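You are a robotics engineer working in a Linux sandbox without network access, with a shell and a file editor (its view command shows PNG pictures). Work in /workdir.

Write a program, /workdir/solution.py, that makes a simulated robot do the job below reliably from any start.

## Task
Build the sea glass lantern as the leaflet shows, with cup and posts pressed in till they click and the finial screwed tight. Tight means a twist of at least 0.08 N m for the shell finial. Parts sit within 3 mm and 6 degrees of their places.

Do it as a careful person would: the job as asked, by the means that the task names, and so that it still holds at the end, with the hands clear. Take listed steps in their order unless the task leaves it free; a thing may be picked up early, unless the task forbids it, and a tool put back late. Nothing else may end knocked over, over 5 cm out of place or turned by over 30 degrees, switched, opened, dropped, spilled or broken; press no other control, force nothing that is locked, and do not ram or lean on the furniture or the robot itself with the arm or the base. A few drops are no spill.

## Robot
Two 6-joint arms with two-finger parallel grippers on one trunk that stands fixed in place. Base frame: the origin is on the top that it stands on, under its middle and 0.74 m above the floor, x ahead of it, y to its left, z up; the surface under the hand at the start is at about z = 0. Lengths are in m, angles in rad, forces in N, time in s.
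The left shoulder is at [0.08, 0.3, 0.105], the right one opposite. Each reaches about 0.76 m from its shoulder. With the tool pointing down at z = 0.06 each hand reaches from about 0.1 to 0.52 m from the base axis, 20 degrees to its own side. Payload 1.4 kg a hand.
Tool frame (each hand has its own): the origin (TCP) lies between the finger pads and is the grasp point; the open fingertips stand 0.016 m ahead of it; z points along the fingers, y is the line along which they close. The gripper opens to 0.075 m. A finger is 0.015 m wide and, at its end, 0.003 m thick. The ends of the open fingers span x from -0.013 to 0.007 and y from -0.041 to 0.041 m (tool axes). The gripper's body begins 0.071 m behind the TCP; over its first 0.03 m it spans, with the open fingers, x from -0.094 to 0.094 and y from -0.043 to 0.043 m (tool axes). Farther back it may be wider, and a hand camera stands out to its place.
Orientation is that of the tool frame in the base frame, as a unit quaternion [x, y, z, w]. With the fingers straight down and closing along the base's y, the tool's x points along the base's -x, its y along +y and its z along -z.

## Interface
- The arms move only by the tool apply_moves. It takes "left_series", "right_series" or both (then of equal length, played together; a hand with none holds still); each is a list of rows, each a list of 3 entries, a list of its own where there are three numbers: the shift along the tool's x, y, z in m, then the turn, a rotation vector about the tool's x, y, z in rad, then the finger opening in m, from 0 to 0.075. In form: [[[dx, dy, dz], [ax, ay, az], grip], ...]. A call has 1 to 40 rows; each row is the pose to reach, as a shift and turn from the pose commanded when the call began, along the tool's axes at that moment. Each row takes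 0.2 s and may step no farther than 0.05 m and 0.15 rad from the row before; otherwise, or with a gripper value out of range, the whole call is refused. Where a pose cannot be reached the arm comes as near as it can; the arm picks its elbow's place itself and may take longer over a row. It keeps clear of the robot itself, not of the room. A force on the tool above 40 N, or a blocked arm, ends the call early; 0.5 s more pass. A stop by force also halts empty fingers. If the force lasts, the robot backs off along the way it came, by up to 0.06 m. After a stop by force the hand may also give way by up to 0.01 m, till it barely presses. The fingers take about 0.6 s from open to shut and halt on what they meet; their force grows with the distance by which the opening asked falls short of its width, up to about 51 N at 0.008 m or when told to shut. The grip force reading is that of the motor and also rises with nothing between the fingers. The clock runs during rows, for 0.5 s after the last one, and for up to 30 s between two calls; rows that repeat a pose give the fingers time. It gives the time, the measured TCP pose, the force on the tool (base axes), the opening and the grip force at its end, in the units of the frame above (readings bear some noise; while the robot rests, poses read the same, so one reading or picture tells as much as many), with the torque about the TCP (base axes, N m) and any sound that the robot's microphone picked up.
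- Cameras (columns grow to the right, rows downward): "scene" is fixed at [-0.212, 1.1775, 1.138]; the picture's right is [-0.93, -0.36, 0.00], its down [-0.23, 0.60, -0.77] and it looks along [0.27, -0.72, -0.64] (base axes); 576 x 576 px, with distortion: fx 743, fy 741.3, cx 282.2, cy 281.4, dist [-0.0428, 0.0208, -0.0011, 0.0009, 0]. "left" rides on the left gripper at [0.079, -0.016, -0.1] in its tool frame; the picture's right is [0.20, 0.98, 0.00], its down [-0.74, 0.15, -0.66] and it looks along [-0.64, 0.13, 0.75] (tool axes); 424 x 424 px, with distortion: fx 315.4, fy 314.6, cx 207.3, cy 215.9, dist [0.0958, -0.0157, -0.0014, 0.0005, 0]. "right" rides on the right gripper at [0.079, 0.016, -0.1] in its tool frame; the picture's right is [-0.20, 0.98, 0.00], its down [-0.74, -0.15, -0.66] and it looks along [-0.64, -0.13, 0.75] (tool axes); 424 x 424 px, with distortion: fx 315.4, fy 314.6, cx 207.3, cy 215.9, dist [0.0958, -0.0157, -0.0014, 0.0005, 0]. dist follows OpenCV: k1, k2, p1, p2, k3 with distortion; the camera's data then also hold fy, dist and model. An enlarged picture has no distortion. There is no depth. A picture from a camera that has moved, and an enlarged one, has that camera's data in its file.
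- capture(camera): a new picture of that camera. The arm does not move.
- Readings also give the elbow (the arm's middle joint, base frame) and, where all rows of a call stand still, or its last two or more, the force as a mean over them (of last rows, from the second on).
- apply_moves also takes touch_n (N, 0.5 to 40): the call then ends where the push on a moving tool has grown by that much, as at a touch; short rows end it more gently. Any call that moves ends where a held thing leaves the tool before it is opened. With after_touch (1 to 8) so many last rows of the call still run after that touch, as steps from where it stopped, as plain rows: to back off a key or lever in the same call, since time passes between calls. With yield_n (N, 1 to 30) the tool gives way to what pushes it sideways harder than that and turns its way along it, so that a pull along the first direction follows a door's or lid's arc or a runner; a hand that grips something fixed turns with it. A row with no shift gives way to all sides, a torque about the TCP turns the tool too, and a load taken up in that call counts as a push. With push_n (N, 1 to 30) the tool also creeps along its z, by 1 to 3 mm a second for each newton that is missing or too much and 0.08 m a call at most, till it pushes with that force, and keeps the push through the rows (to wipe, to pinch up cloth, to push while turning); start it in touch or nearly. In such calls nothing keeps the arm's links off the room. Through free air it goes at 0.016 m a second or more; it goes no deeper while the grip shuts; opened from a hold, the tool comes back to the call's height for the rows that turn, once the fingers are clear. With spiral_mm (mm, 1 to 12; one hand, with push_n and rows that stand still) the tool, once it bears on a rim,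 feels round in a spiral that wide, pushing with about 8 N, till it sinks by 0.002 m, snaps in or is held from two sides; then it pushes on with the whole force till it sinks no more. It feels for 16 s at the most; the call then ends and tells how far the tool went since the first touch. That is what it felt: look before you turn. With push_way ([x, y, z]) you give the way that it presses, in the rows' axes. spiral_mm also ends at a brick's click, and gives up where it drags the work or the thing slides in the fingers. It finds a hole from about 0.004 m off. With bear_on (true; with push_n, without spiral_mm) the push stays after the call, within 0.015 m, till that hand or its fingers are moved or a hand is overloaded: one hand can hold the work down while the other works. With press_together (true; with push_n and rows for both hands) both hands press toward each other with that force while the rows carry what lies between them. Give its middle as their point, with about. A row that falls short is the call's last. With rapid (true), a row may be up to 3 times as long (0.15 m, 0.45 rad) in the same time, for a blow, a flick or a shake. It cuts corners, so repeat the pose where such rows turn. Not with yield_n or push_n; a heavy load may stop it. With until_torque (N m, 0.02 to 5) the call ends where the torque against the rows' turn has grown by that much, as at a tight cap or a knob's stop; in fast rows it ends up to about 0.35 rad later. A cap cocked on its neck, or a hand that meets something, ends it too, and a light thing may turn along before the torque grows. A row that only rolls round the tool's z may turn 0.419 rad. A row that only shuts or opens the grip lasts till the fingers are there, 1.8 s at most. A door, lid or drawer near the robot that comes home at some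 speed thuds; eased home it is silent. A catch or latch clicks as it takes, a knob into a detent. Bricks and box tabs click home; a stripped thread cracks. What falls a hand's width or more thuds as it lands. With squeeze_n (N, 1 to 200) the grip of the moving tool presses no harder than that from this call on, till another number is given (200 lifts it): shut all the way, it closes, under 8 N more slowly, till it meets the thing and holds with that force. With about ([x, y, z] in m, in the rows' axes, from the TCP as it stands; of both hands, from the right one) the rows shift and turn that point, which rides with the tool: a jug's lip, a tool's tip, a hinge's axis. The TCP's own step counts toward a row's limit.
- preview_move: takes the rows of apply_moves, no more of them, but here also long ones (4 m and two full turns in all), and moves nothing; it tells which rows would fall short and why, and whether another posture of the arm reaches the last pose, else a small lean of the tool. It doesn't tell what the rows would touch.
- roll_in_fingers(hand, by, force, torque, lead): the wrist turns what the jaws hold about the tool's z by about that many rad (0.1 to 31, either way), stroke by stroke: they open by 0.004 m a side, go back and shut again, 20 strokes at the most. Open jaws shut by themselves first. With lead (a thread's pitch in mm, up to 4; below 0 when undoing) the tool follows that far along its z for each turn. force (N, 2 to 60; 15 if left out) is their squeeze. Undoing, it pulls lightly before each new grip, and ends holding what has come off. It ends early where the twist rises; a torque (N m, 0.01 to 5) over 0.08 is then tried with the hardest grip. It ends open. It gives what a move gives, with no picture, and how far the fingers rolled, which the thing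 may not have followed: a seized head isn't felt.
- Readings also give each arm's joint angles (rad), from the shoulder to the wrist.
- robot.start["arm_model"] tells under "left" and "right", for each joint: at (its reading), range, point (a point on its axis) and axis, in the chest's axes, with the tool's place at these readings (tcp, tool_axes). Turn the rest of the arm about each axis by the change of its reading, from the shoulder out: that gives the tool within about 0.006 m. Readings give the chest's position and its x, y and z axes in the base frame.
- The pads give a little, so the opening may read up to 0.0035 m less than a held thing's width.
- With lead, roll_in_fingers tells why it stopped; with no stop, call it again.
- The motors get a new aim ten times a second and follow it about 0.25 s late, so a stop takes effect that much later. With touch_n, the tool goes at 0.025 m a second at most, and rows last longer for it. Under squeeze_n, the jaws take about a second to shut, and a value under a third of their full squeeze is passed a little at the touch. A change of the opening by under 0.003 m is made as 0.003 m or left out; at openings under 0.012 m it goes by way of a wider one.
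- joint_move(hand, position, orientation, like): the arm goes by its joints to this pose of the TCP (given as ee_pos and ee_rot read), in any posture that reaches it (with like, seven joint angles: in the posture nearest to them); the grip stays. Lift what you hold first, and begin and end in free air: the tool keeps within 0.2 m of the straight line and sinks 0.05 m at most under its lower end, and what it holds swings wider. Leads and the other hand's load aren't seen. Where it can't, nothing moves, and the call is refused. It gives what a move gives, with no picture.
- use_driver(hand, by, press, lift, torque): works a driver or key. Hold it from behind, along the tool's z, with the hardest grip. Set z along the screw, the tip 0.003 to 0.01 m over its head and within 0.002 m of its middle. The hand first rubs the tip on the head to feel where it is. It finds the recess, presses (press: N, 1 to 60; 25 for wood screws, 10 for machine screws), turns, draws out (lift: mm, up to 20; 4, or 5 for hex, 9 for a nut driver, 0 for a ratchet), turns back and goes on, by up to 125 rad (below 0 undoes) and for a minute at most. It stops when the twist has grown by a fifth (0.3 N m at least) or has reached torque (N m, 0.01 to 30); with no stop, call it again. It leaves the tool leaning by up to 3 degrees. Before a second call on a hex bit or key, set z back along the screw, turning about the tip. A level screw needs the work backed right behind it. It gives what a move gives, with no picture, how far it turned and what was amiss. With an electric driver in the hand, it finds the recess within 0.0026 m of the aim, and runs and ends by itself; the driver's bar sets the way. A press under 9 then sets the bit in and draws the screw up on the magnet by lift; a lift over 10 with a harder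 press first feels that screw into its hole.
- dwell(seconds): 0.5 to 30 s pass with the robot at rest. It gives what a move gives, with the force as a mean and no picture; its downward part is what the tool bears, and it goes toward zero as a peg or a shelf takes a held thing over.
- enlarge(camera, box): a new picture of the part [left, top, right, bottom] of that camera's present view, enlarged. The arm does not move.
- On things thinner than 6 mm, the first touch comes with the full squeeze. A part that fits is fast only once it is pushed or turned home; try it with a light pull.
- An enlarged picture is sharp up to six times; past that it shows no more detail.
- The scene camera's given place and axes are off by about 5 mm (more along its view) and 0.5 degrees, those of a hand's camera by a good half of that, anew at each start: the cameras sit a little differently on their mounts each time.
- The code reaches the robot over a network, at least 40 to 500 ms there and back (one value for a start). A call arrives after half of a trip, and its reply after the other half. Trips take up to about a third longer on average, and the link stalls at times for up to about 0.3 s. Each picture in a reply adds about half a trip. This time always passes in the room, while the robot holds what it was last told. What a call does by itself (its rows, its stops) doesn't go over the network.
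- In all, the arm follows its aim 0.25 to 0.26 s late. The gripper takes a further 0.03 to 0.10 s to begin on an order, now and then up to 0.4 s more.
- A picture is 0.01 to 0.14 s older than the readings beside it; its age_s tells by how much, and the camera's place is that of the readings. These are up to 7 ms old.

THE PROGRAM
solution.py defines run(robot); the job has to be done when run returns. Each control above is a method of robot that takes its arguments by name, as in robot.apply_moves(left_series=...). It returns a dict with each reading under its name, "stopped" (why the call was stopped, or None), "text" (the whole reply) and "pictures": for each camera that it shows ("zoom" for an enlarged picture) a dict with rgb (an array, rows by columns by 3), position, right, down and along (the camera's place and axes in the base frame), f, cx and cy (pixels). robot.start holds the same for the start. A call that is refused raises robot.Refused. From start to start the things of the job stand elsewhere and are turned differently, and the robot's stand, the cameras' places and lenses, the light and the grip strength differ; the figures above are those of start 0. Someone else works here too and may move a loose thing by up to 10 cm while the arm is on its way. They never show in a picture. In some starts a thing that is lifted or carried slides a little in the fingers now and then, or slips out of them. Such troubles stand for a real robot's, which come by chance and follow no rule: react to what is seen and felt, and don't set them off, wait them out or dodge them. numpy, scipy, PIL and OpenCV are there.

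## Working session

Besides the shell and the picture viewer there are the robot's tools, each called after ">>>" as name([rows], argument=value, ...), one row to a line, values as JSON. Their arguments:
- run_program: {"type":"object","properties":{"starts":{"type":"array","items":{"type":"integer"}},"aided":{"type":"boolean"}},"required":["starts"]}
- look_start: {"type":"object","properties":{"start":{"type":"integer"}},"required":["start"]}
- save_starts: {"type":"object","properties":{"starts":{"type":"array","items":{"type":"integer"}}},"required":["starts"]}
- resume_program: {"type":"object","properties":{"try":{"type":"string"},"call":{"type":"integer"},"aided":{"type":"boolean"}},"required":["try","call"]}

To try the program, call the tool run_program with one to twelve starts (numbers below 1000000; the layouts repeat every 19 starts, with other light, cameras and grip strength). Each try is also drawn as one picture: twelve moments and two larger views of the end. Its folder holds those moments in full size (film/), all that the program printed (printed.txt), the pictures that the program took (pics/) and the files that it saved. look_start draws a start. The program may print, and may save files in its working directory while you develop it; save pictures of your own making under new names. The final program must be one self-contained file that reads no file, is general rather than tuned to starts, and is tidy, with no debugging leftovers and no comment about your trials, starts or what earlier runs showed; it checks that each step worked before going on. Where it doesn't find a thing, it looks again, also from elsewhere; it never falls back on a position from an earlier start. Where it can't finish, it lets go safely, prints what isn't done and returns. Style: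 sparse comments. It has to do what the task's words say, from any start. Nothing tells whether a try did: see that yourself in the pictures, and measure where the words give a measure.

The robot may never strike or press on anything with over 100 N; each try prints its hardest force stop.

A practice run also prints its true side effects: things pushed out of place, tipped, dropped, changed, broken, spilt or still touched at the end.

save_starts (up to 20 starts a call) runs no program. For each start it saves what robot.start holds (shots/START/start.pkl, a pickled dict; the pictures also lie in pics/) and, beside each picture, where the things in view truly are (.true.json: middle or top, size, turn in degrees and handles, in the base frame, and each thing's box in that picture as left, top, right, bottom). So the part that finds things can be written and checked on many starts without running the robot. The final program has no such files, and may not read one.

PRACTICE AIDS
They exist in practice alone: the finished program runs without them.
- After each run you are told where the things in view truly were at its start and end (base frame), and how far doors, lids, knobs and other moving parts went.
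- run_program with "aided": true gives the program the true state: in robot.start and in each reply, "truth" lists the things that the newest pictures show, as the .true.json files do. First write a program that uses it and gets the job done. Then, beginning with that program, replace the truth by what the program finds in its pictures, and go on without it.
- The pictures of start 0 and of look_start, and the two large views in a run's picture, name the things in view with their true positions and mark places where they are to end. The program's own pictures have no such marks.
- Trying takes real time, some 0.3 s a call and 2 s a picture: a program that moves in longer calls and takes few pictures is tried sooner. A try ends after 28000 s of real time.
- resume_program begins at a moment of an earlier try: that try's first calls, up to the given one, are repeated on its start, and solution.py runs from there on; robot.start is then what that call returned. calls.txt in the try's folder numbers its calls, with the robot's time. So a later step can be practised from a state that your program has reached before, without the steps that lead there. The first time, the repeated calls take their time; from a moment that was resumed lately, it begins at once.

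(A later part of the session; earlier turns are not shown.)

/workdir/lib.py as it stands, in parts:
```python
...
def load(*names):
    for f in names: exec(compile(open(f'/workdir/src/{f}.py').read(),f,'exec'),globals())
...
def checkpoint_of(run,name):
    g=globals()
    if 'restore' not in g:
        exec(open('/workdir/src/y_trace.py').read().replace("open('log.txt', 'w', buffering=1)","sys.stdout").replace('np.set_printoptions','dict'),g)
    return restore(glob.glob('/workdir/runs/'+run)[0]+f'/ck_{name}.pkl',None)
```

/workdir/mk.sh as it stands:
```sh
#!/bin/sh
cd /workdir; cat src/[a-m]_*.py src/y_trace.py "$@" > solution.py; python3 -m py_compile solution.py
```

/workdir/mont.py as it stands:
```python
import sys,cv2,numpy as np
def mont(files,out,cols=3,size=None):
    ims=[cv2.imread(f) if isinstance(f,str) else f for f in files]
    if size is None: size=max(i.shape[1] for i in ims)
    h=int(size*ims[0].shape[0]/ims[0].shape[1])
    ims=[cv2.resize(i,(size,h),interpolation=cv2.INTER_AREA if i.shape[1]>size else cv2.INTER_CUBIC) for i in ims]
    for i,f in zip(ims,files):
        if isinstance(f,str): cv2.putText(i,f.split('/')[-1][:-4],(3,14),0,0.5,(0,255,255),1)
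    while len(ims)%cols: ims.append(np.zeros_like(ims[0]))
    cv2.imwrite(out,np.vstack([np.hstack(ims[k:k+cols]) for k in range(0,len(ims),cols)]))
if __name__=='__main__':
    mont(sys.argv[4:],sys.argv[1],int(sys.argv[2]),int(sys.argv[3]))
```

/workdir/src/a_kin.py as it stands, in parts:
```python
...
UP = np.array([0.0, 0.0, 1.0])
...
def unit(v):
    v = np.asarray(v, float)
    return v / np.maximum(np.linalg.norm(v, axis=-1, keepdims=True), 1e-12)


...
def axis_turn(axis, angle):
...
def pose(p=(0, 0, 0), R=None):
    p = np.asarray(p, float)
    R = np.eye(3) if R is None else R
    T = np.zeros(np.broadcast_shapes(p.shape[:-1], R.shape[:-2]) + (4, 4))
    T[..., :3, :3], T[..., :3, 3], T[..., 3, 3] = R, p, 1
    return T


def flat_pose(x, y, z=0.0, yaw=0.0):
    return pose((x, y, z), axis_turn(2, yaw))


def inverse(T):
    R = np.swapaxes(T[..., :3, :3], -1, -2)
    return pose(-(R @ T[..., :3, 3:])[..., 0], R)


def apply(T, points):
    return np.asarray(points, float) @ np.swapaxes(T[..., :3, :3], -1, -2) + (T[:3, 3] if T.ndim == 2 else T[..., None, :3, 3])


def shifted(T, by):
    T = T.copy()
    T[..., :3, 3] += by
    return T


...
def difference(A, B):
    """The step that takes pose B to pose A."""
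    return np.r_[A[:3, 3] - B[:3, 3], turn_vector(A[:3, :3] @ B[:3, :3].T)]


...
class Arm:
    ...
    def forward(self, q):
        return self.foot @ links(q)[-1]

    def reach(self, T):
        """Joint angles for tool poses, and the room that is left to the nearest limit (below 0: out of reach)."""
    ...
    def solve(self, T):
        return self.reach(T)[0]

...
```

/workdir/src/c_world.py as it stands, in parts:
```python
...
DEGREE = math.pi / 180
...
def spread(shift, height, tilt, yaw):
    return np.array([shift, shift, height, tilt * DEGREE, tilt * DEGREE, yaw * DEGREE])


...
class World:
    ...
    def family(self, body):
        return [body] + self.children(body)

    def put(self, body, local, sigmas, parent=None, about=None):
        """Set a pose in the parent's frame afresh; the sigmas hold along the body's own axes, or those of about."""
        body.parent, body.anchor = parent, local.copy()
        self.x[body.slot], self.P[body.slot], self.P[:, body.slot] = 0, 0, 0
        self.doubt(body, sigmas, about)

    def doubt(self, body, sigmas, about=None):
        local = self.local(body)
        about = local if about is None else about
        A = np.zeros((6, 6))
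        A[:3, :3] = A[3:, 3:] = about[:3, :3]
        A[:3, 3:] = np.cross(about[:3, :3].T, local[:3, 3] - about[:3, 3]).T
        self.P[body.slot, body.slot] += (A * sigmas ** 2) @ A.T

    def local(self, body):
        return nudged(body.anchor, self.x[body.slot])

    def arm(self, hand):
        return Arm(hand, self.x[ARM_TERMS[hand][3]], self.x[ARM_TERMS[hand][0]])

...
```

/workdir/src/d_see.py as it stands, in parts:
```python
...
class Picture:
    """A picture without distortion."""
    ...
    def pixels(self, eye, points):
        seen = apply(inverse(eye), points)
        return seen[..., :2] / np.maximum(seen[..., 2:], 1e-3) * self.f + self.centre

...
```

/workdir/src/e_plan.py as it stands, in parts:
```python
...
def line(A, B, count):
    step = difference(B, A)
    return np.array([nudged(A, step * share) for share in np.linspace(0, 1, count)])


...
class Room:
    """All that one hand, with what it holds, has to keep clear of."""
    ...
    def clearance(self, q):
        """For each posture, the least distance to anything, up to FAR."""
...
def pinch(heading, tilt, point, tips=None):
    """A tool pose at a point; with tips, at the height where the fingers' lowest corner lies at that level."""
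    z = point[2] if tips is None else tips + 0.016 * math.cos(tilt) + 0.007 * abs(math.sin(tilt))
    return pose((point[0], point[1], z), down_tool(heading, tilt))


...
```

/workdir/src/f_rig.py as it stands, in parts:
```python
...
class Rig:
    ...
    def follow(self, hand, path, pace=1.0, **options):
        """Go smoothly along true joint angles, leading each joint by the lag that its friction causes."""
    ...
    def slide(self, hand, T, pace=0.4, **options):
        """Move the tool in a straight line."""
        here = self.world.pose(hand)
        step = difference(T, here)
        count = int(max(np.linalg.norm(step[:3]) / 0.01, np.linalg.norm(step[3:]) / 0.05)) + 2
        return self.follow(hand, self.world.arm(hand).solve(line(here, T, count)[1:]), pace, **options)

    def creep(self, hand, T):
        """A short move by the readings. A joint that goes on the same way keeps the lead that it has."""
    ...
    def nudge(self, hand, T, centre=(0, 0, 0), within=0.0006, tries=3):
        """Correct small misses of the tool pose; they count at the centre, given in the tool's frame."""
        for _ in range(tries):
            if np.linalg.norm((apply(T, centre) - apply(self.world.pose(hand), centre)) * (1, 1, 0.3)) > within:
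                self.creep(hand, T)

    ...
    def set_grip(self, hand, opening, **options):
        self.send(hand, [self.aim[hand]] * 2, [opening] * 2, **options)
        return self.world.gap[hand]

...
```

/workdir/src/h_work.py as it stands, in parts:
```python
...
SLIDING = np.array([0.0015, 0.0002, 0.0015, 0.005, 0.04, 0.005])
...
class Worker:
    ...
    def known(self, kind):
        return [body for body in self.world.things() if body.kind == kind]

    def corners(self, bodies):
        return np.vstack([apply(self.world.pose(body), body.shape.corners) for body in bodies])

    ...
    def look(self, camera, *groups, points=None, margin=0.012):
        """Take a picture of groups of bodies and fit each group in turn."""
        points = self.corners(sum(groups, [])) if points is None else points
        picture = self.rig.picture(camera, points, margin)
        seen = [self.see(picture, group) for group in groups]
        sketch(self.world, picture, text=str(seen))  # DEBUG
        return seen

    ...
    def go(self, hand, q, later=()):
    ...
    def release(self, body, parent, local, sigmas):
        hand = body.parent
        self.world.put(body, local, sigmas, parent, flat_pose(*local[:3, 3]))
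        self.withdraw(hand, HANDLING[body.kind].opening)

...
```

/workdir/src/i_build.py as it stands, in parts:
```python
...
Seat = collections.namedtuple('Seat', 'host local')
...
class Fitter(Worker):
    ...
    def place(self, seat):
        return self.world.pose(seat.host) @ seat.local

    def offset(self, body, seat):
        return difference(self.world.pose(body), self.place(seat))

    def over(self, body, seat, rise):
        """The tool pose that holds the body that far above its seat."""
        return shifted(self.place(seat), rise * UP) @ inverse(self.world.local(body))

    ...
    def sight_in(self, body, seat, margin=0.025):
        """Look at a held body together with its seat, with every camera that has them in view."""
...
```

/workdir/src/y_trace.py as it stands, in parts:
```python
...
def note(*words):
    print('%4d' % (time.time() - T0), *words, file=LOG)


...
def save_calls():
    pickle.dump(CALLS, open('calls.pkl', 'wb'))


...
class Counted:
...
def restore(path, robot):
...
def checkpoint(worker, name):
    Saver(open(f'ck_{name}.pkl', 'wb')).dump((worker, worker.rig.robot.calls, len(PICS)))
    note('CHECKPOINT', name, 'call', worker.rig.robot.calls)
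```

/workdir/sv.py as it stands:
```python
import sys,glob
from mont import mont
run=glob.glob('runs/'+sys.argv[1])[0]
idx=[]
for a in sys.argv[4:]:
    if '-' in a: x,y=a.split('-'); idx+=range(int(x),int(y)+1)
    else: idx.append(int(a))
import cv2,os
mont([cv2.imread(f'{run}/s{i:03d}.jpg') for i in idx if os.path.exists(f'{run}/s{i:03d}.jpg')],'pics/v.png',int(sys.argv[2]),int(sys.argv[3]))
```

```bash
cd /workdir && cat > src/x_fin.py <<'E'
def arc(k,hand,seat,tool,gap,skip,rise=0.0):
    w=k.world; a=np.arange(-180,540,4)*DEGREE
    q,room=w.arm(hand).reach(shifted(k.place(seat),rise*UP)@pose(R=axis_turn(2,a))@tool)
    ok=(room>0.03); ok[ok]=Room(w,hand,gap,skip).clearance(q[ok])>0.001
    runs=[list(g) for key,g in itertools.groupby(range(len(a)),lambda i:ok[i]) if key]
    r=max(runs,key=len); return a[r][::-1]
def fin_truth(robot):
    t=[t for t in robot.truth or [] if 'finial' in t['name'] or 'roof' in t['name']]
    return [(x['centre'],x['foot_top_z'],x['yaw'],x['tilt']) for x in t]
def run(robot):
    robot=Counted(robot); k=restore('/workdir/runs/013_start2/ck_hover.pkl',robot); w=k.world; rig=k.rig
    b=k.known('finial')[0]; seat=k.last; hand=b.parent
    try:
        a=arc(k,hand,seat,inverse(w.local(b)),0.028,[b],0.004); note('arc',a[0],a[-1])
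        seat=Seat(seat.host,seat.local@flat_pose(0,0,0,a[0])); a=a-a[0]
        k.go(hand,w.arm(hand).solve(k.over(b,seat,0.026))); k.sight_in(b,seat,0.05)
        rig.slide(hand,k.over(b,seat,0.015),0.2); rig.creep(hand,k.over(b,seat,0.012)); k.sight_in(b,seat)
        rig.nudge(hand,k.over(b,seat,0.010),w.local(b)[:3,3])
        for rise in (0.008,0.006,0.004,0.002):
            rig.creep(hand,k.over(b,seat,rise)); note('down',rise,k.offset(b,seat)*1000,rig.reply[hand+'_force'])
        k.sight_in(b,seat); note(fin_truth(robot))
        rise=k.offset(b,seat)[2]-0.004
        for part in np.array_split(a,3):
            rig.follow(hand,w.arm(hand).solve(shifted(k.place(seat),rise*UP)@pose(R=axis_turn(2,part))@inverse(w.local(b))),0.7)
            note('turn',k.offset(b,seat)*1000,rig.reply[hand+'_force'],rig.reply[hand+'_ft_torque'],rig.heard)
            w.doubt(b,SLIDING,np.eye(4)); k.sight_in(b,seat); note(fin_truth(robot))
        k.last=seat; checkpoint(k,'turned')
        tool=inverse(k.place(seat))@w.pose(hand)
        k.release(b,k.base,inverse(w.pose(k.base))@w.pose(b),spread(0.001,0.002,3,2))
        for c in (hand,'scene'): k.look(c,w.family(k.base),points=k.corners([b]),margin=0.02)
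        note('after',k.offset(b,seat)*1000,fin_truth(robot)); checkpoint(k,'free')
    finally: save_calls()
E
./mk.sh src/x_fin.py
```

```text
(no output)
```

>>> resume_program(try="013_start2", call=404, aided=true)

```text
start 2: the program crashed; ended at 686 s after 14 calls; force stops 0; side effects: ln finial is still touched; picture: runs/014_start2/film.png
truly, at the start (base frame, m): lantern base middle [0.203, -0.104, 0.017], turned 6.0 degrees; sea glass pane middle [0.421, -0.287, 0.057], turned 13.0 degrees; sea glass pane middle [0.439, -0.365, 0.057], turned 13.0 degrees; sea glass pane middle [0.43, -0.326, 0.057], turned 13.0 degrees; sea glass pane middle [0.448, -0.404, 0.057], turned 13.0 degrees; votive candle middle [0.24, 0.032, 0.025], turned -134.0 degrees; top frame middle [0.201, 0.213, 0.006], turned 83.0 degrees; lantern roof middle [0.183, -0.277, 0.03], turned -173.0 degrees; corner post middle [0.377, 0.188, 0.07], turned -100.0 degrees; corner post middle [0.369, 0.139, 0.07], turned -100.0 degrees; corner post middle [0.36, 0.09, 0.07], turned -100.0 degrees; corner post middle [0.352, 0.04, 0.07], turned -100.0 degrees; candle cup middle [0.408, -0.159, 0.012], turned 162.0 degrees; shell finial middle [0.317, -0.3, 0.014], turned -106.0 degrees; pane block middle [0.435, -0.345, 0.013], turned -77.0 degrees; post block middle [0.364, 0.114, 0.014], turned -100.0 degrees
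truly, at the end (base frame, m): lantern base middle [0.203, -0.104, 0.017], turned 6.0 degrees; sea glass pane middle [0.156, -0.108, 0.075], turned 96.0 degrees; sea glass pane middle [0.199, -0.056, 0.075], turned 6.0 degrees; top frame middle [0.204, -0.103, 0.132], turned 6.0 degrees; lantern roof middle [0.204, -0.103, 0.16], turned 96.0 degrees; corner post middle [0.151, -0.06, 0.074], turned -174.0 degrees; corner post middle [0.247, -0.051, 0.074], turned -174.0 degrees; corner post middle [0.16, -0.156, 0.074], turned -174.0 degrees; shell finial middle [0.204, -0.103, 0.208], turned -72.0 degrees; post block middle [0.364, 0.114, 0.014], turned -100.0 degrees; pane block middle [0.434, -0.345, 0.013], turned -77.0 degrees; lantern leaflet middle [0.619, -0.09, 0.133], turned -90.0 degrees; thumb nut middle [0.545, 0.51, 0.008], turned 90.0 degrees; wick bar middle [0.48, 0.58, 0.007], turned -90.0 degrees
Traceback (most recent call last):
  File "solution.py", line 1747, in run
    k.sight_in(b,seat); note(fin_truth(robot))
    ~~~~~~~~~~^^^^^^^^
  File "solution.py", line 1545, in sight_in
    raise Astray(body)
<run_path>.Astray: the finial was not where it should be
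```

```bash
cd /workdir && cat runs/014_start2/log.txt | cut -c1-200; python3 sv.py 014_start2 3 424 0-5
```

```text
 530 arc 0.4886921905584123 -1.4660765716752369
 533    see 0 right base 0.94 n175 s10 OK
 533    see 0 right finial 0.95 n85 s1 OK
 533    sight right [True, True] [ 0.27 -0.65 24.15 -8.93 -4.09 -3.5 ] +-0.34
 535    see 1 scene base 0.98 n642 s4 OK
 535    see 1 scene finial 0.97 n78 s0 OK
 535    sight scene [True, True] [ 0.29 -0.58 24.15 -7.84 -3.69 -3.1 ] +-0.13
 538    see 2 right base 0.93 n189 s1 OK
 538    see 2 right finial 0.97 n154 s1 OK
 538    sight right [True, True] [ 0.24  0.85 12.11  9.17 -9.98  4.75] +-0.30
 539    see 3 scene base 0.97 n643 s2 OK
 540    see 3 scene finial 0.96 n79 s0 OK
 540    sight scene [True, True] [ 0.23  0.8  12.12  9.79 -9.77  5.06] +-0.11
 547 down 0.008 [ 0.16  0.41  7.58  0.89  1.39 -0.08] [2.0, -1.4, 1.3]
 550 down 0.006 [ 0.4   0.49  6.66  3.11 -4.81  2.05] [3.0, -0.4, 1.3]
 553 down 0.004 [ 0.05  0.73  6.48  4.01 -4.67 -2.39] [1.9, -2.2, 3.4]
 556 down 0.002 [ 0.23  1.06  6.2   4.47  1.11 -4.09] [0.7, -0.4, 6.0]
 557    see 4 right base 0.95 n182 s1 OK
 557    see 4 right finial 0.59 n150 s4 NO
 557    sight right [True, False] [-0.43  0.98  6.58  5.01  2.09 -3.88] +-0.29
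```

View /workdir/pics/v.png

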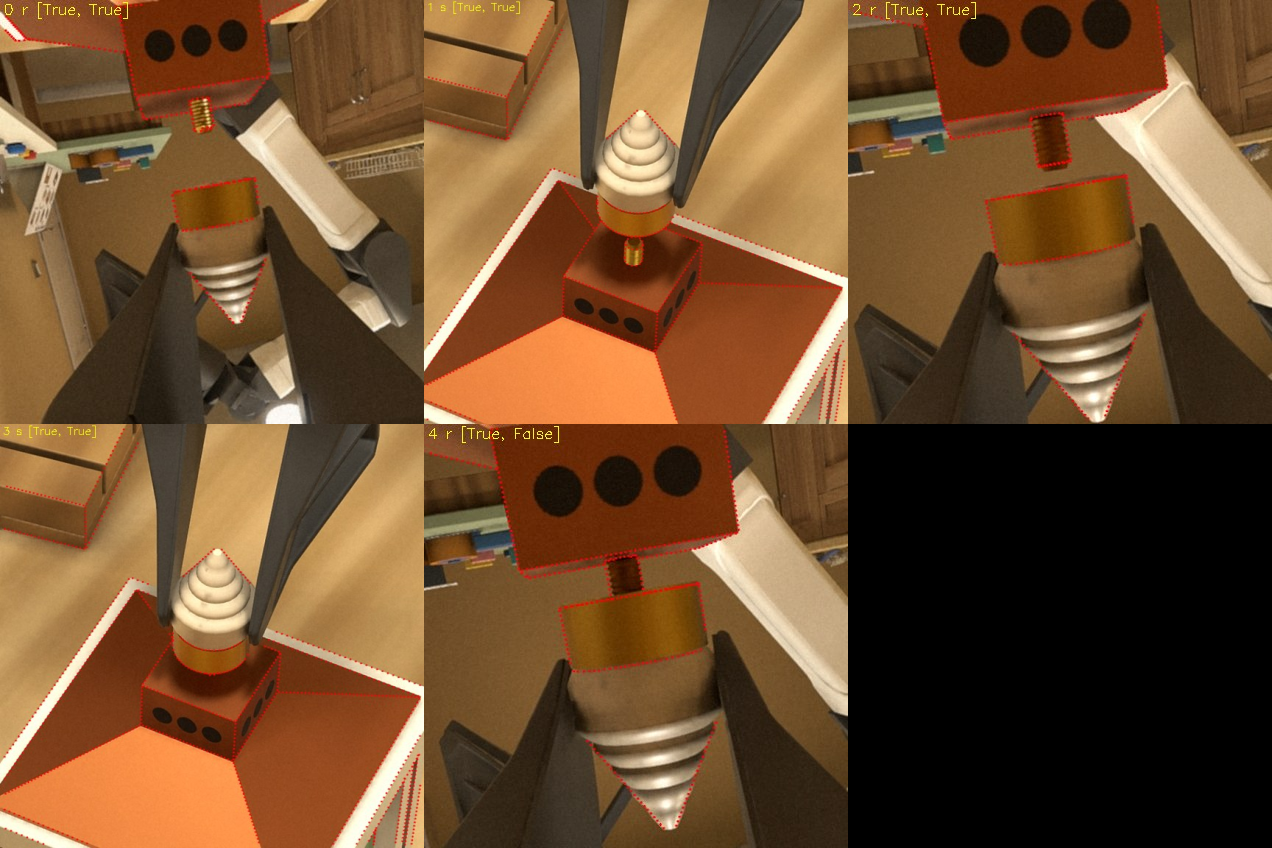

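```bash
cd /workdir && python3 - <<'E'
s=open('src/x_fin.py').read()
s=s.replace("        k.sight_in(b,seat); note(fin_truth(robot))\n        rise","        w.doubt(b,SLIDING,np.eye(4)); k.sight_in(b,seat); note(fin_truth(robot))\n        rise")
open('src/x_fin.py','w').write(s)
E
./mk.sh src/x_fin.py
```

```text
(no output)
```

>>> resume_program(try="013_start2", call=404, aided=true)

```text
start 2: the program ran to its end; ended at 705 s after 27 calls; force stops 0; side effects: none; picture: runs/015_start2/film.png
truly, at the start (base frame, m): lantern base middle [0.203, -0.104, 0.017], turned 6.0 degrees; sea glass pane middle [0.421, -0.287, 0.057], turned 13.0 degrees; sea glass pane middle [0.439, -0.365, 0.057], turned 13.0 degrees; sea glass pane middle [0.43, -0.326, 0.057], turned 13.0 degrees; sea glass pane middle [0.448, -0.404, 0.057], turned 13.0 degrees; votive candle middle [0.24, 0.032, 0.025], turned -134.0 degrees; top frame middle [0.201, 0.213, 0.006], turned 83.0 degrees; lantern roof middle [0.183, -0.277, 0.03], turned -173.0 degrees; corner post middle [0.377, 0.188, 0.07], turned -100.0 degrees; corner post middle [0.369, 0.139, 0.07], turned -100.0 degrees; corner post middle [0.36, 0.09, 0.07], turned -100.0 degrees; corner post middle [0.352, 0.04, 0.07], turned -100.0 degrees; candle cup middle [0.408, -0.159, 0.012], turned 162.0 degrees; shell finial middle [0.317, -0.3, 0.014], turned -106.0 degrees; pane block middle [0.435, -0.345, 0.013], turned -77.0 degrees; post block middle [0.364, 0.114, 0.014], turned -100.0 degrees
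truly, at the end (base frame, m): lantern base middle [0.203, -0.104, 0.017], turned 6.0 degrees; sea glass pane middle [0.156, -0.108, 0.075], turned 95.0 degrees; sea glass pane middle [0.199, -0.056, 0.075], turned 6.0 degrees; top frame middle [0.204, -0.103, 0.132], turned 6.0 degrees; lantern roof middle [0.204, -0.102, 0.16], turned 96.0 degrees; corner post middle [0.151, -0.061, 0.074], turned -174.0 degrees; corner post middle [0.247, -0.051, 0.074], turned -174.0 degrees; corner post middle [0.16, -0.156, 0.074], turned -174.0 degrees; shell finial middle [0.204, -0.102, 0.208], turned 176.0 degrees; post block middle [0.364, 0.114, 0.014], turned -100.0 degrees; pane block middle [0.434, -0.345, 0.013], turned -77.0 degrees; thumb nut middle [0.545, 0.51, 0.008], turned 90.0 degrees; wick bar middle [0.48, 0.58, 0.007], turned -90.0 degrees; lantern leaflet middle [0.619, -0.09, 0.133], turned -90.0 degrees; wick pin middle [0.569, 0.589, 0.066], turned 90.0 degrees
```

```bash
cd /workdir && grep -v " see " runs/015_start2/log.txt | cut -c1-220; python3 sv.py 015_start2 4 318 4-15
```

```text
   0 arc 0.4886921905584123 -1.4660765716752369
   4    sight right [True, True] [ 0.26 -0.62 24.14 -8.76 -4.16 -3.35] +-0.34
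   5    sight scene [True, True] [ 0.3  -0.58 24.15 -7.66 -3.45 -3.13] +-0.13
   9    sight right [True, True] [  0.65   0.13  12.47   8.09 -10.4    0.05] +-0.29
  11    sight scene [True, True] [  0.69  -0.03  12.48   8.11 -10.09  -0.4 ] +-0.11
  22 down 0.008 [-0.   -0.62  7.9  -5.72 -0.41 -0.68] [1.4, 0.0, -0.8]
  26 down 0.006 [-0.38 -0.12  7.57  5.95 -2.63 -2.4 ] [1.8, -0.6, 1.2]
  29 down 0.004 [ 0.31  0.68  6.61  7.82  4.47 -8.65] [-0.6, -0.7, 4.3]
  32 down 0.002 [ 0.35  0.85  6.2   7.64  4.16 -6.95] [1.4, -2.1, 7.3]
  33    sight right [True, True] [-0.32 -0.05  6.09  7.37  5.91 -6.82] +-0.48
  35    sight scene [True, True] [-0.21  0.38  6.16 16.61  6.86 -8.71] +-0.12
  35 [([0.204, -0.102, 0.16], [0.13, 0.19], 96.0, 0), ([0.204, -0.102, 0.208], [0.186, 0.231], -72.0, 0)]
  44 turn [  -0.42    0.96    6.42   15.45   -0.73 -626.67] [1.3, -1.9, 3.9] [0.05, 0.19, 0.07] []
  45    sight right [True, True] [   0.12    0.43    6.07    8.42   -3.84 -628.82] +-0.46
  47    sight scene [True, True] [   0.14    0.72    6.09   14.65    1.11 -628.9 ] +-0.09
  47 [([0.204, -0.102, 0.16], [0.13, 0.19], 96.0, 0), ([0.203, -0.102, 0.209], [0.186, 0.231], -108.0, 0)]
  56 turn [    0.28     1.26     4.43    13.73    -5.99 -1319.14] [2.1, -3.3, -1.7] [0.13, -0.04, 0.1] []
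  57    sight right [True, True] [    0.45     0.32     6.      13.4     -8.89 -1321.24] +-0.48
  57 [([0.204, -0.102, 0.16], [0.13, 0.189], 96.0, 0), ([0.204, -0.102, 0.208], [0.186, 0.23], -147.0, 0)]
  68 turn [    0.95     0.42     5.47    27.4    -13.77 -1955.99] [1.1, -3.1, 1.0] [0.2, 0.03, 0.03] []
  69    sight right [True, True] [    0.55    -0.01     5.96    24.04   -18.22 -1953.91] +-0.47
  69 [([0.205, -0.102, 0.16], [0.13, 0.189], 96.0, 0), ([0.205, -0.102, 0.208], [0.186, 0.23], 176.0, 0)]
  69 CHECKPOINT turned call 427
  72    call 15 right CUT out of reach right hand out of reach, approached as far as the arm can: row 4 (row 4: joint 4 at its end (1 is at the shoulder); short by 0.008 m and 0.0 rad)
  74    again base 0.98 n314 s7 True
  74 after [    0.48    -0.19     5.92    12.32     0.6  -1956.42] [([0.204, -0.102, 0.16], [0.13, 0.189], 96.0, 0), ([0.204, -0.102, 0.208], [0.186, 0.23], 176.0, 0)]
  74 CHECKPOINT free call 431
```

View /workdir/pics/v.png

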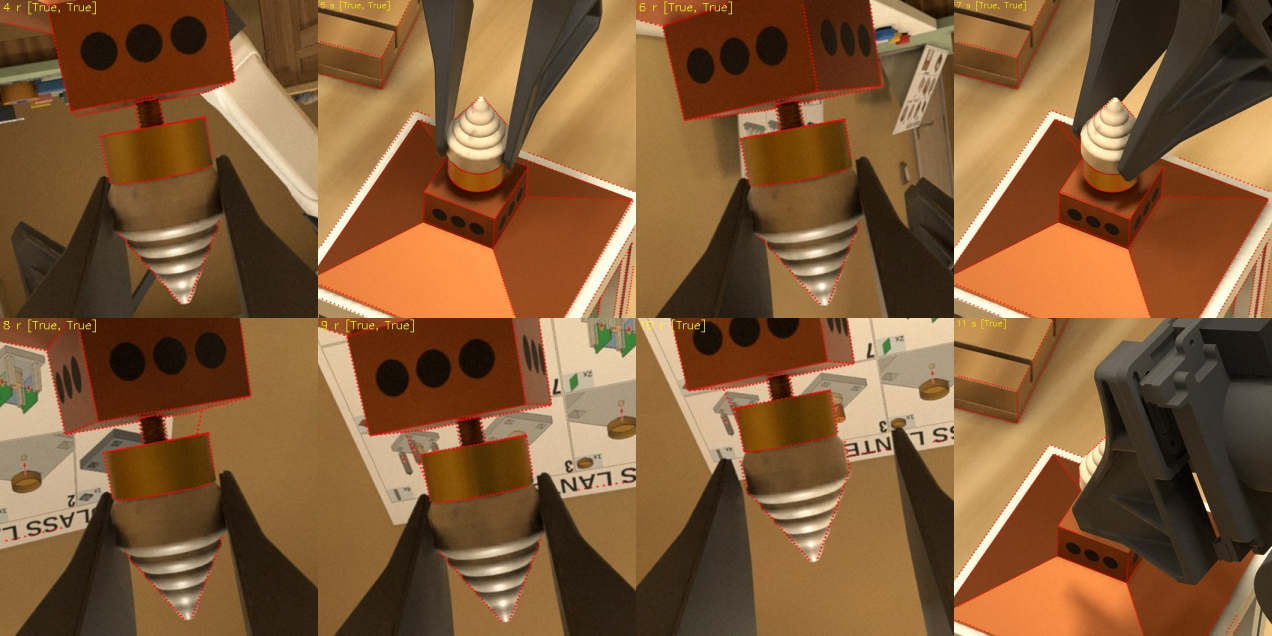

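```bash
cd /workdir && cat > src/x_fin.py <<'E'
def arc(k,hand,seat,tool,gap,skip,rise=0.0):
    w=k.world; a=np.arange(-180,540,4)*DEGREE
    q,room=w.arm(hand).reach(shifted(k.place(seat),rise*UP)@pose(R=axis_turn(2,a))@tool)
    ok=(room>0.03); ok[ok]=Room(w,hand,gap,skip).clearance(q[ok])>0.001
    runs=[list(g) for key,g in itertools.groupby(range(len(a)),lambda i:ok[i]) if key]
    r=max(runs,key=len); return a[r][::-1]
def fin_truth(robot):
    t=[t for t in robot.truth or [] if 'finial' in t['name'] or 'roof' in t['name'] or 'base' in t['name']]
    return [(x['centre'],x['yaw'],x['tilt']) for x in t]
def run(robot):
    robot=Counted(robot); k=restore('/workdir/runs/013_start2/ck_hover.pkl',robot); w=k.world; rig=k.rig
    b=k.known('finial')[0]; seat=k.last; hand=b.parent
    def path(tool,a,rise): return w.arm(hand).solve(shifted(k.place(seat),rise*UP)@pose(R=axis_turn(2,a))@tool)
    try:
        a=arc(k,hand,seat,inverse(w.local(b)),0.028,[b],0.004)
        seat=Seat(seat.host,seat.local@flat_pose(0,0,0,a[0])); a=a-a[0]
        k.go(hand,w.arm(hand).solve(k.over(b,seat,0.026))); k.sight_in(b,seat,0.05)
        rig.slide(hand,k.over(b,seat,0.015),0.2); rig.creep(hand,k.over(b,seat,0.012)); k.sight_in(b,seat)
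        rig.nudge(hand,k.over(b,seat,0.010),w.local(b)[:3,3])
        for rise in (0.007,0.003):
            rig.creep(hand,k.over(b,seat,rise)); note('down',rise,k.offset(b,seat)*1000,rig.reply[hand+'_force'])
        held=inverse(w.local(b))
        rig.follow(hand,path(held,a,0.0025),0.7); rig.creep(hand,shifted(k.place(seat),0.006*UP)@flat_pose(0,0,0,a[-1])@held)
        w.put(b,inverse(w.pose(k.base))@shifted(k.place(seat),0.006*UP),spread(0.0005,0.001,1,1),k.base)
        rig.set_grip(hand,0.046)
        rig.follow(hand,path(held,a[::-1][:len(a)//2],0.006))
        tool=pinch(0,45*DEGREE,(0,0,0.017))@flat_pose(0,0,-0.008)
        a=arc(k,hand,seat,tool,0.046,[b]); note('arc',a[0]-a[-1])
        rig.slide(hand,w.arm(hand).forward(path(tool,a[len(a)//2],0.006)))
        rig.follow(hand,path(tool,a[:len(a)//2][::-1],0.006))
        rise=0.006
        for n,sq in enumerate([12]*22+[20,20,30,30,45,45]):
            if n%3==0 or n>14:
                w.doubt(b,spread(0.0005,0.001,0.5,0)); seen=k.look(hand,w.family(k.base),points=k.corners([b]),margin=0.02); rise=max(k.offset(b,seat)[2],0)
                note('look',seen,k.offset(b,seat)*1000,fin_truth(robot))
            rig.nudge(hand,w.arm(hand).forward(path(tool,a[0],rise)),within=0.001,tries=1)
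            gap=rig.set_grip(hand,0.0,squeeze_n=sq); M0=rig.reply[hand+'_ft_torque']
            cut=rig.follow(hand,path(tool,a,rise-0.0015))
            r=rig.reply
            note('stroke',n,sq,'gap %.1f'%(gap*1000),r[hand+'_grasp_force'],cut,difference(w.pose(hand),w.arm(hand).forward(path(tool,a[-1],rise)))*1000,r[hand+'_force'],M0[2],r[hand+'_ft_torque'],rig.heard)
            rig.set_grip(hand,0.046)
            rig.follow(hand,path(tool,a[::-1],rise))
            if n==13: k.last=seat; checkpoint(k,'near')
    finally: save_calls()
E
./mk.sh src/x_fin.py
```

```text
(no output)
```

>>> resume_program(try="013_start2", call=404, aided=true)

```text
start 2: the program ran to its end; ended at 1127 s after 167 calls; force stops 1, the hardest at 40 N; side effects: none; picture: runs/016_start2/film.png
truly, at the start (base frame, m): lantern base middle [0.203, -0.104, 0.017], turned 6.0 degrees; sea glass pane middle [0.421, -0.287, 0.057], turned 13.0 degrees; sea glass pane middle [0.439, -0.365, 0.057], turned 13.0 degrees; sea glass pane middle [0.43, -0.326, 0.057], turned 13.0 degrees; sea glass pane middle [0.448, -0.404, 0.057], turned 13.0 degrees; votive candle middle [0.24, 0.032, 0.025], turned -134.0 degrees; top frame middle [0.201, 0.213, 0.006], turned 83.0 degrees; lantern roof middle [0.183, -0.277, 0.03], turned -173.0 degrees; corner post middle [0.377, 0.188, 0.07], turned -100.0 degrees; corner post middle [0.369, 0.139, 0.07], turned -100.0 degrees; corner post middle [0.36, 0.09, 0.07], turned -100.0 degrees; corner post middle [0.352, 0.04, 0.07], turned -100.0 degrees; candle cup middle [0.408, -0.159, 0.012], turned 162.0 degrees; shell finial middle [0.317, -0.3, 0.014], turned -106.0 degrees; pane block middle [0.435, -0.345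, 0.013], turned -77.0 degrees; post block middle [0.364, 0.114, 0.014], turned -100.0 degrees
truly, at the end (base frame, m): lantern base middle [0.193, -0.107, 0.017], turned -16.0 degrees; sea glass pane middle [0.146, -0.094, 0.075], turned 74.0 degrees; sea glass pane middle [0.206, -0.061, 0.075], turned -16.0 degrees; top frame middle [0.193, -0.106, 0.132], turned -16.0 degrees; lantern roof middle [0.192, -0.106, 0.16], turned 74.0 degrees; corner post middle [0.161, -0.047, 0.074], turned 164.0 degrees; corner post middle [0.253, -0.074, 0.074], turned 164.0 degrees; corner post middle [0.133, -0.14, 0.074], turned 164.0 degrees; shell finial middle [0.192, -0.106, 0.202], turned -94.0 degrees; post block middle [0.364, 0.114, 0.014], turned -100.0 degrees; pane block middle [0.434, -0.345, 0.013], turned -77.0 degrees; lantern leaflet middle [0.619, -0.09, 0.133], turned -90.0 degrees; thumb nut middle [0.545, 0.51, 0.008], turned 90.0 degrees; wick bar middle [0.48, 0.58, 0.007], turned -90.0 degrees; wick pin middle [0.569, 0.589, 0.066], turned 90.0 degrees
```

```bash
cd /workdir && grep -v " see " runs/016_start2/log.txt | cut -c1-230 | sed 's/  */ /g'
```

```text
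 4 sight right [True, True] [-0.76 -0.89 23.82 -9.3 0.79 -1.3 ] +-0.34
 5 sight scene [True, True] [-0.69 -0.94 23.84 -8.35 1.21 -1.43] +-0.13
 9 sight right [True, True] [ 1.18 0.45 12.61 3.65 -9.24 3.32] +-0.27
 11 sight scene [True, True] [ 1.27 0.01 12.66 3.52 -9.34 2.37] +-0.11
 19 down 0.007 [ 0.37 0.98 7.45 7.7 -1.46 4.62] [1.9, 0.1, 1.9]
 22 down 0.003 [ 0.22 0.82 6.69 8.6 -10.25 -4.02] [3.5, -1.7, 4.3]
 49 arc 2.024581932313423
 53 look [True] [ 0.35 -0.54 6. 2.22 2.8 0.32] [([0.203, -0.104, 0.017], 6.0, 0), ([0.204, -0.102, 0.16], 95.0, 0), ([0.204, -0.102, 0.208], 176.0, 0)]
 70 stroke 0 12 gap 26.4 14.3 None [ 0.72 0.89 -0.44 7.45 1.34 -3.01] [1.1, -3.1, -0.4] -0.01 [0.11, -0.05, 0.03] []
 91 stroke 1 12 gap 26.4 11.2 None [-0.11 0.48 -1.49 -0.1 1.79 4.62] [1.7, -2.9, -0.1] 0.02 [0.1, 0.06, 0.06] []
 115 stroke 2 12 gap 26.4 10.4 None [ 0.16 0.9 0.49 1.31 -1.89 0.93] [1.4, -3.2, 1.1] -0.02 [0.03, 0.04, 0.06] []
 121 look [True] [ 0.32 -0.7 5.1 3.54 2.04 0.37] [([0.203, -0.104, 0.017], 6.0, 0), ([0.204, -0.102, 0.16], 95.0, 0), ([0.204, -0.102, 0.207], -171.0, 0)]
 139 stroke 3 12 gap 26.4 15.6 None [ 0.9 0.5 -0. -0.11 -8.83 13.86] [1.5, -1.8, -0.3] -0.03 [-0.16, 0.08, 0.06] []
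 161 stroke 4 12 gap 26.4 13.0 None [0.04 0.65 0.03 6.94 3.35 3.4 ] [0.9, -2.9, 0.3] 0.01 [0.03, 0.07, 0.01] []
 182 stroke 5 12 gap 26.7 14.4 None [-0.14 0.74 -1.08 8.55 5.13 -0.39] [1.2, -3.4, 0.5] 0.0 [0.13, 0.06, 0.02] []
 187 look [True] [ 0.32 -0.93 4.15 1.96 1.2 0.58] [([0.203, -0.104, 0.017], 6.0, 0), ([0.204, -0.103, 0.16], 95.0, 0), ([0.204, -0.103, 0.206], -159.0, 0)]
 205 stroke 6 12 gap 26.7 13.6 None [ 0.81 0.4 0.01 5.52 -1.69 1.04] [1.9, -4.8, 0.7] -0.05 [0.1, 0.06, 0.08] []
 226 stroke 7 12 gap 26.7 11.1 None [ 0.21 0.31 -1.01 3.14 2.89 2.03] [1.2, -3.1, 0.9] 0.01 [0.1, 0.02, 0.03] []
 248 stroke 8 12 gap 26.4 10.4 None [ 0.67 0.12 1.4 -1. -3.21 11.45] [1.2, -2.5, 1.1] 0.02 [-0.02, -0.05, 0.04] []
 254 look [True] [ 0.39 -0.93 3.19 0.4 -1.3 0.77] [([0.203, -0.104, 0.017], 6.0, 0), ([0.204, -0.103, 0.16], 95.0, 0), ([0.204, -0.103, 0.205], -146.0, 0)]
 273 stroke 9 12 gap 26.4 12.7 None [ 0.35 0.53 -0.32 3.09 -2.14 6.77] [1.9, -3.1, 0.4] 0.01 [-0.02, -0.01, 0.06] []
 297 stroke 10 12 gap 26.4 16.6 None [-0.34 0.76 -0.07 7.82 3.9 6.49] [1.1, -2.9, -0.1] 0.0 [-0.05, 0.09, 0.04] []
 320 stroke 11 12 gap 26.4 11.3 None [ 0.57 0.32 -0.79 0.71 -1.96 -3.2 ] [1.6, -3.7, 0.6] -0.01 [0.13, -0.03, 0.05] []
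 325 look [True] [ 0.56 -1.29 2.42 4.01 -4.15 0.99] [([0.203, -0.104, 0.017], 6.0, 0), ([0.204, -0.103, 0.16], 94.0, 0), ([0.204, -0.103, 0.204], -134.0, 0)]
 343 stroke 12 12 gap 26.7 7.3 None [ 0.68 0.18 0.03 5.14 -4.43 -3.11] [-1.2, 0.1, 0.6] -0.05 [-0.03, 0.01, 0.01] []
 365 stroke 13 12 gap 26.7 10.9 None [ 1.18 -0.12 0.9 0.63 -6.84 -2.92] [2.8, -3.7, 0.5] -0.05 [0.1, 0.08, 0.06] []
 370 CHECKPOINT near call 492
 387 stroke 14 12 gap 26.7 11.4 None [-0.32 0.11 0.12 7.18 3.47 8.62] [1.4, -3.3, -0.2] -0.02 [0.08, 0.02, 0.04] []
 392 look [True] [ 0.47 -1.22 1.45 2.49 -2.4 1.05] [([0.203, -0.104, 0.017], 6.0, 0), ([0.203, -0.103, 0.16], 95.0, 0), ([0.203, -0.103, 0.203], -122.0, 0)]
 409 stroke 15 12 gap 26.7 11.1 None [-0.19 0.56 -0.27 5.45 1.46 -3.18] [0.9, -3.8, 0.4] -0.01 [0.13, 0.04, 0.03] []
 414 look [True] [ 0.39 -1.13 1.04 2.05 -2.77 1.09] [([0.203, -0.104, 0.017], 6.0, 0), ([0.203, -0.103, 0.16], 95.0, 0), ([0.203, -0.103, 0.203], 122.0, 0)]
 430 stroke 16 12 gap 26.4 14.3 None [-0.07 0.41 -1.5 6.75 1.04 4.08] [0.3, -1.9, 0.3] 0.03 [0.05, 0.02, 0.0] []
 435 look [True] [ 0.4 -1.1 0.73 2.86 -4.09 1.35] [([0.203, -0.104, 0.017], 6.0, 0), ([0.203, -0.103, 0.16], 95.0, 0), ([0.203, -0.103, 0.202], 6.0, 0)]
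 454 stroke 17 12 gap 26.4 11.4 None [ 1.2 -0.54 0.32 -8.3 -5.05 24.29] [2.1, -2.9, -0.4] -0.03 [0.0, 0.0, 0.27] []
 460 look [True] [ 0.23 -0.88 0.46 4.65 -5.92 1.56] [([0.203, -0.104, 0.017], 6.0, 0), ([0.203, -0.104, 0.16], 94.0, 0), ([0.203, -0.104, 0.202], -73.0, 0)]
 476 stroke 18 12 gap 26.7 7.1 None [ 0.62 -0.57 -1.07 -6.6 -1.64 9.94] [0.6, -3.3, 0.9] 0.0 [-0.04, -0.02, 0.15] []
 481 look [True] [ 0.43 -1.12 0.55 5.85 -4.86 1.83] [([0.203, -0.104, 0.017], 6.0, 0), ([0.203, -0.104, 0.16], 94.0, 0), ([0.203, -0.104, 0.202], -73.0, 0)]
 497 stroke 19 12 gap 26.7 10.0 None [ 0.7 -0.3 -0.34 -4.15 -3.82 9.46] [1.2, -2.7, -0.5] 0.05 [-0.06, 0.01, 0.22] []
 503 look [True] [ 0.52 -1.28 0.63 7.12 -5.96 2.06] [([0.203, -0.104, 0.017], 6.0, 0), ([0.203, -0.104, 0.16], 94.0, 0), ([0.203, -0.104, 0.202], -73.0, 0)]
 520 stroke 20 12 gap 26.7 11.0 None [ 1.99 -0.47 1.51 0.38 -19.34 7.77] [1.4, -3.7, -0.1] -0.04 [0.09, 0.0, 0.21] []
 525 look [True] [ 0.42 -1.08 0.56 5.05 -4.52 2.25] [([0.203, -0.104, 0.017], 6.0, 0), ([0.203, -0.104, 0.16], 94.0, 0), ([0.203, -0.104, 0.202], -73.0, 0)]
 541 stroke 21 12 gap 26.7 7.0 None [ 0.65 -0.26 -0.74 -3.45 0.11 3.85] [2.7, -1.1, -1.7] 0.02 [0.02, 0.01, 0.21] []
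 547 look [True] [ 0.32 -0.94 0.48 4.4 -5.28 2.54] [([0.203, -0.104, 0.017], 6.0, 0), ([0.203, -0.104, 0.16], 94.0, 0), ([0.203, -0.104, 0.202], -73.0, 0)]
 562 call 118 right CUT stopped in row 21 (right hand): the force on the tool passed its limit at 40 N (the readings are from after the stop); the commanded pose is now the measured one stops so far: 1, the hardest at 40 N / st
 562 stroke 22 20 gap 26.7 18.3 stopped in row 21 (right hand): the force on the tool passed its limit at 40 N (the readings are from after the stop); the commanded pose is now the measured one [ 1.69 -0.73 0.25 -10.65 -8.24 
 568 look [True] [ 0.02 -0.86 0.36 1.92 -1.38 2.58] [([0.203, -0.104, 0.017], 6.0, 0), ([0.203, -0.104, 0.16], 96.0, 0), ([0.203, -0.104, 0.202], -71.0, 0)]
 584 stroke 23 20 gap 26.7 16.6 None [ 0.03 -0.07 0.1 -14.93 -8.25 19.36] [0.8, -2.1, 0.0] -0.04 [0.07, -0.04, 0.28] []
 589 look [True] [ 0.39 -0.98 0.55 3.58 -2.36 2.75] [([0.203, -0.104, 0.017], 6.0, 0), ([0.203, -0.104, 0.16], 94.0, 0), ([0.203, -0.104, 0.202], -73.0, 0)]
 604 stroke 24 30 gap 26.7 29.5 None [ 1.22 -0.55 1.52 -11.06 -16.86 30.57] [3.1, -3.6, -0.6] 0.0 [0.13, 0.05, 0.65] []
 609 look [True] [ 0.17 -1.38 0.7 6.17 -4.57 3.04] [([0.203, -0.104, 0.017], 5.0, 0), ([0.203, -0.104, 0.16], 93.0, 0), ([0.203, -0.104, 0.202], -74.0, 0)]
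 624 stroke 25 30 gap 26.7 28.6 None [ 0.65 -0.48 1.08 -10.91 -9. 26.24] [1.7, -4.0, -0.9] -0.01 [0.14, 0.05, 0.59] []
 629 look [True] [-0.23 -1.93 0.88 6.75 -9.27 3.39] [([0.203, -0.104, 0.017], 4.0, 0), ([0.203, -0.104, 0.16], 93.0, 0), ([0.203, -0.104, 0.202], -74.0, 0)]
 647 stroke 26 45 gap 26.7 34.4 None [ 4.59 -4.13 1.27 -25.2 -28.37 7.43] [2.8, -4.4, -1.2] 0.08 [0.07, -0.07, 0.5] []
 653 again base 0.81 n305 s7 False
 653 look [False] [-0.23 -1.93 0.88 6.75 -9.27 3.39] [([0.197, -0.107, 0.017], -6.0, 0), ([0.197, -0.107, 0.16], 83.0, 0), ([0.197, -0.107, 0.202], -84.0, 0)]
 673 call 143 right CUT stopped in row 22 (right hand): the held thing left the tool; the commanded pose is now the measured one stops so far: 1, the hardest at 40 N / stopped in row 22 (right hand): the held thing left the too
 673 stroke 27 45 gap 26.1 44.9 stopped in row 22 (right hand): the held thing left the tool; the commanded pose is now the measured one [ 15.7 -4.84 13.93 -0.83 -101.94 -21.66] [0.8, -0.4, -1.0] 0.1 [0.01, -0.02, 0.03] [
```

```bash
cd /workdir
cat > t_prof.py <<'E'
exec(open('lib.py').read())
import json
C=pickle.load(open('runs/016_start2/calls.pkl','rb')); print([t for t in C[-30]['truth'] if 'finial' in t['name']])
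out=[]
for run,ck,n in (('013_start2','hover',-2),('013_start1','hover',-1),('015_start2','free',-2)):
    k=checkpoint_of(run,ck); w=k.world; b=k.known('finial')[0]
    fs=sorted(f for f in glob.glob(f'runs/{run}/pics/*.json') if 'true' not in f)
    d=json.load(open(fs[n])); d['rgb']=cv2.imread(fs[n][:-4]+'png')[...,::-1].copy(); pic=Picture('right',d)
    eye=w.pose(w.cameras['right']); T=w.pose(b); e=apply(inverse(T),eye[:3,3]); side=unit(np.cross(UP,e))
    r,z=np.meshgrid(np.arange(-180,181)*1e-4,np.arange(470,-30,-1)*1e-4)
    px=pic.pixels(eye,apply(T,(r[...,None]*side+z[...,None]*UP).reshape(-1,3))).reshape(r.shape+(2,)).astype(np.float32)
    im=cv2.remap(pic.rgb[...,::-1].copy(),px,None,cv2.INTER_CUBIC); im=np.clip(im.astype(float)*1.3,0,255).astype(np.uint8)
    for zz in range(0,46,5): cv2.line(im,(0,470-zz*10),(25,470-zz*10),(0,255,255)); cv2.putText(im,str(zz),(0,468-zz*10),0,.4,(0,255,255))
    for rr in (-14,-12.5,0,12.5,14): 
        for y in range(0,500,10): im[y,int(180+rr*10)]=(0,0,255)
    print(e); out.append(im)
cv2.imwrite('pics/v.png',np.hstack(out))
E
python3 t_prof.py
```

```text
[{'name': 'shell finial', 'centre': [0.203, -0.104, 0.202], 'size': [0.028, 0.028, 0.044], 'yaw': -73.0, 'tilt': 0, 'foot_top_z': [0.18, 0.224]}]
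[ 0.0168  0.1335 -0.0007]
[ 0.0158  0.1269 -0.0248]
[0.0199 0.1427 0.0006]
```

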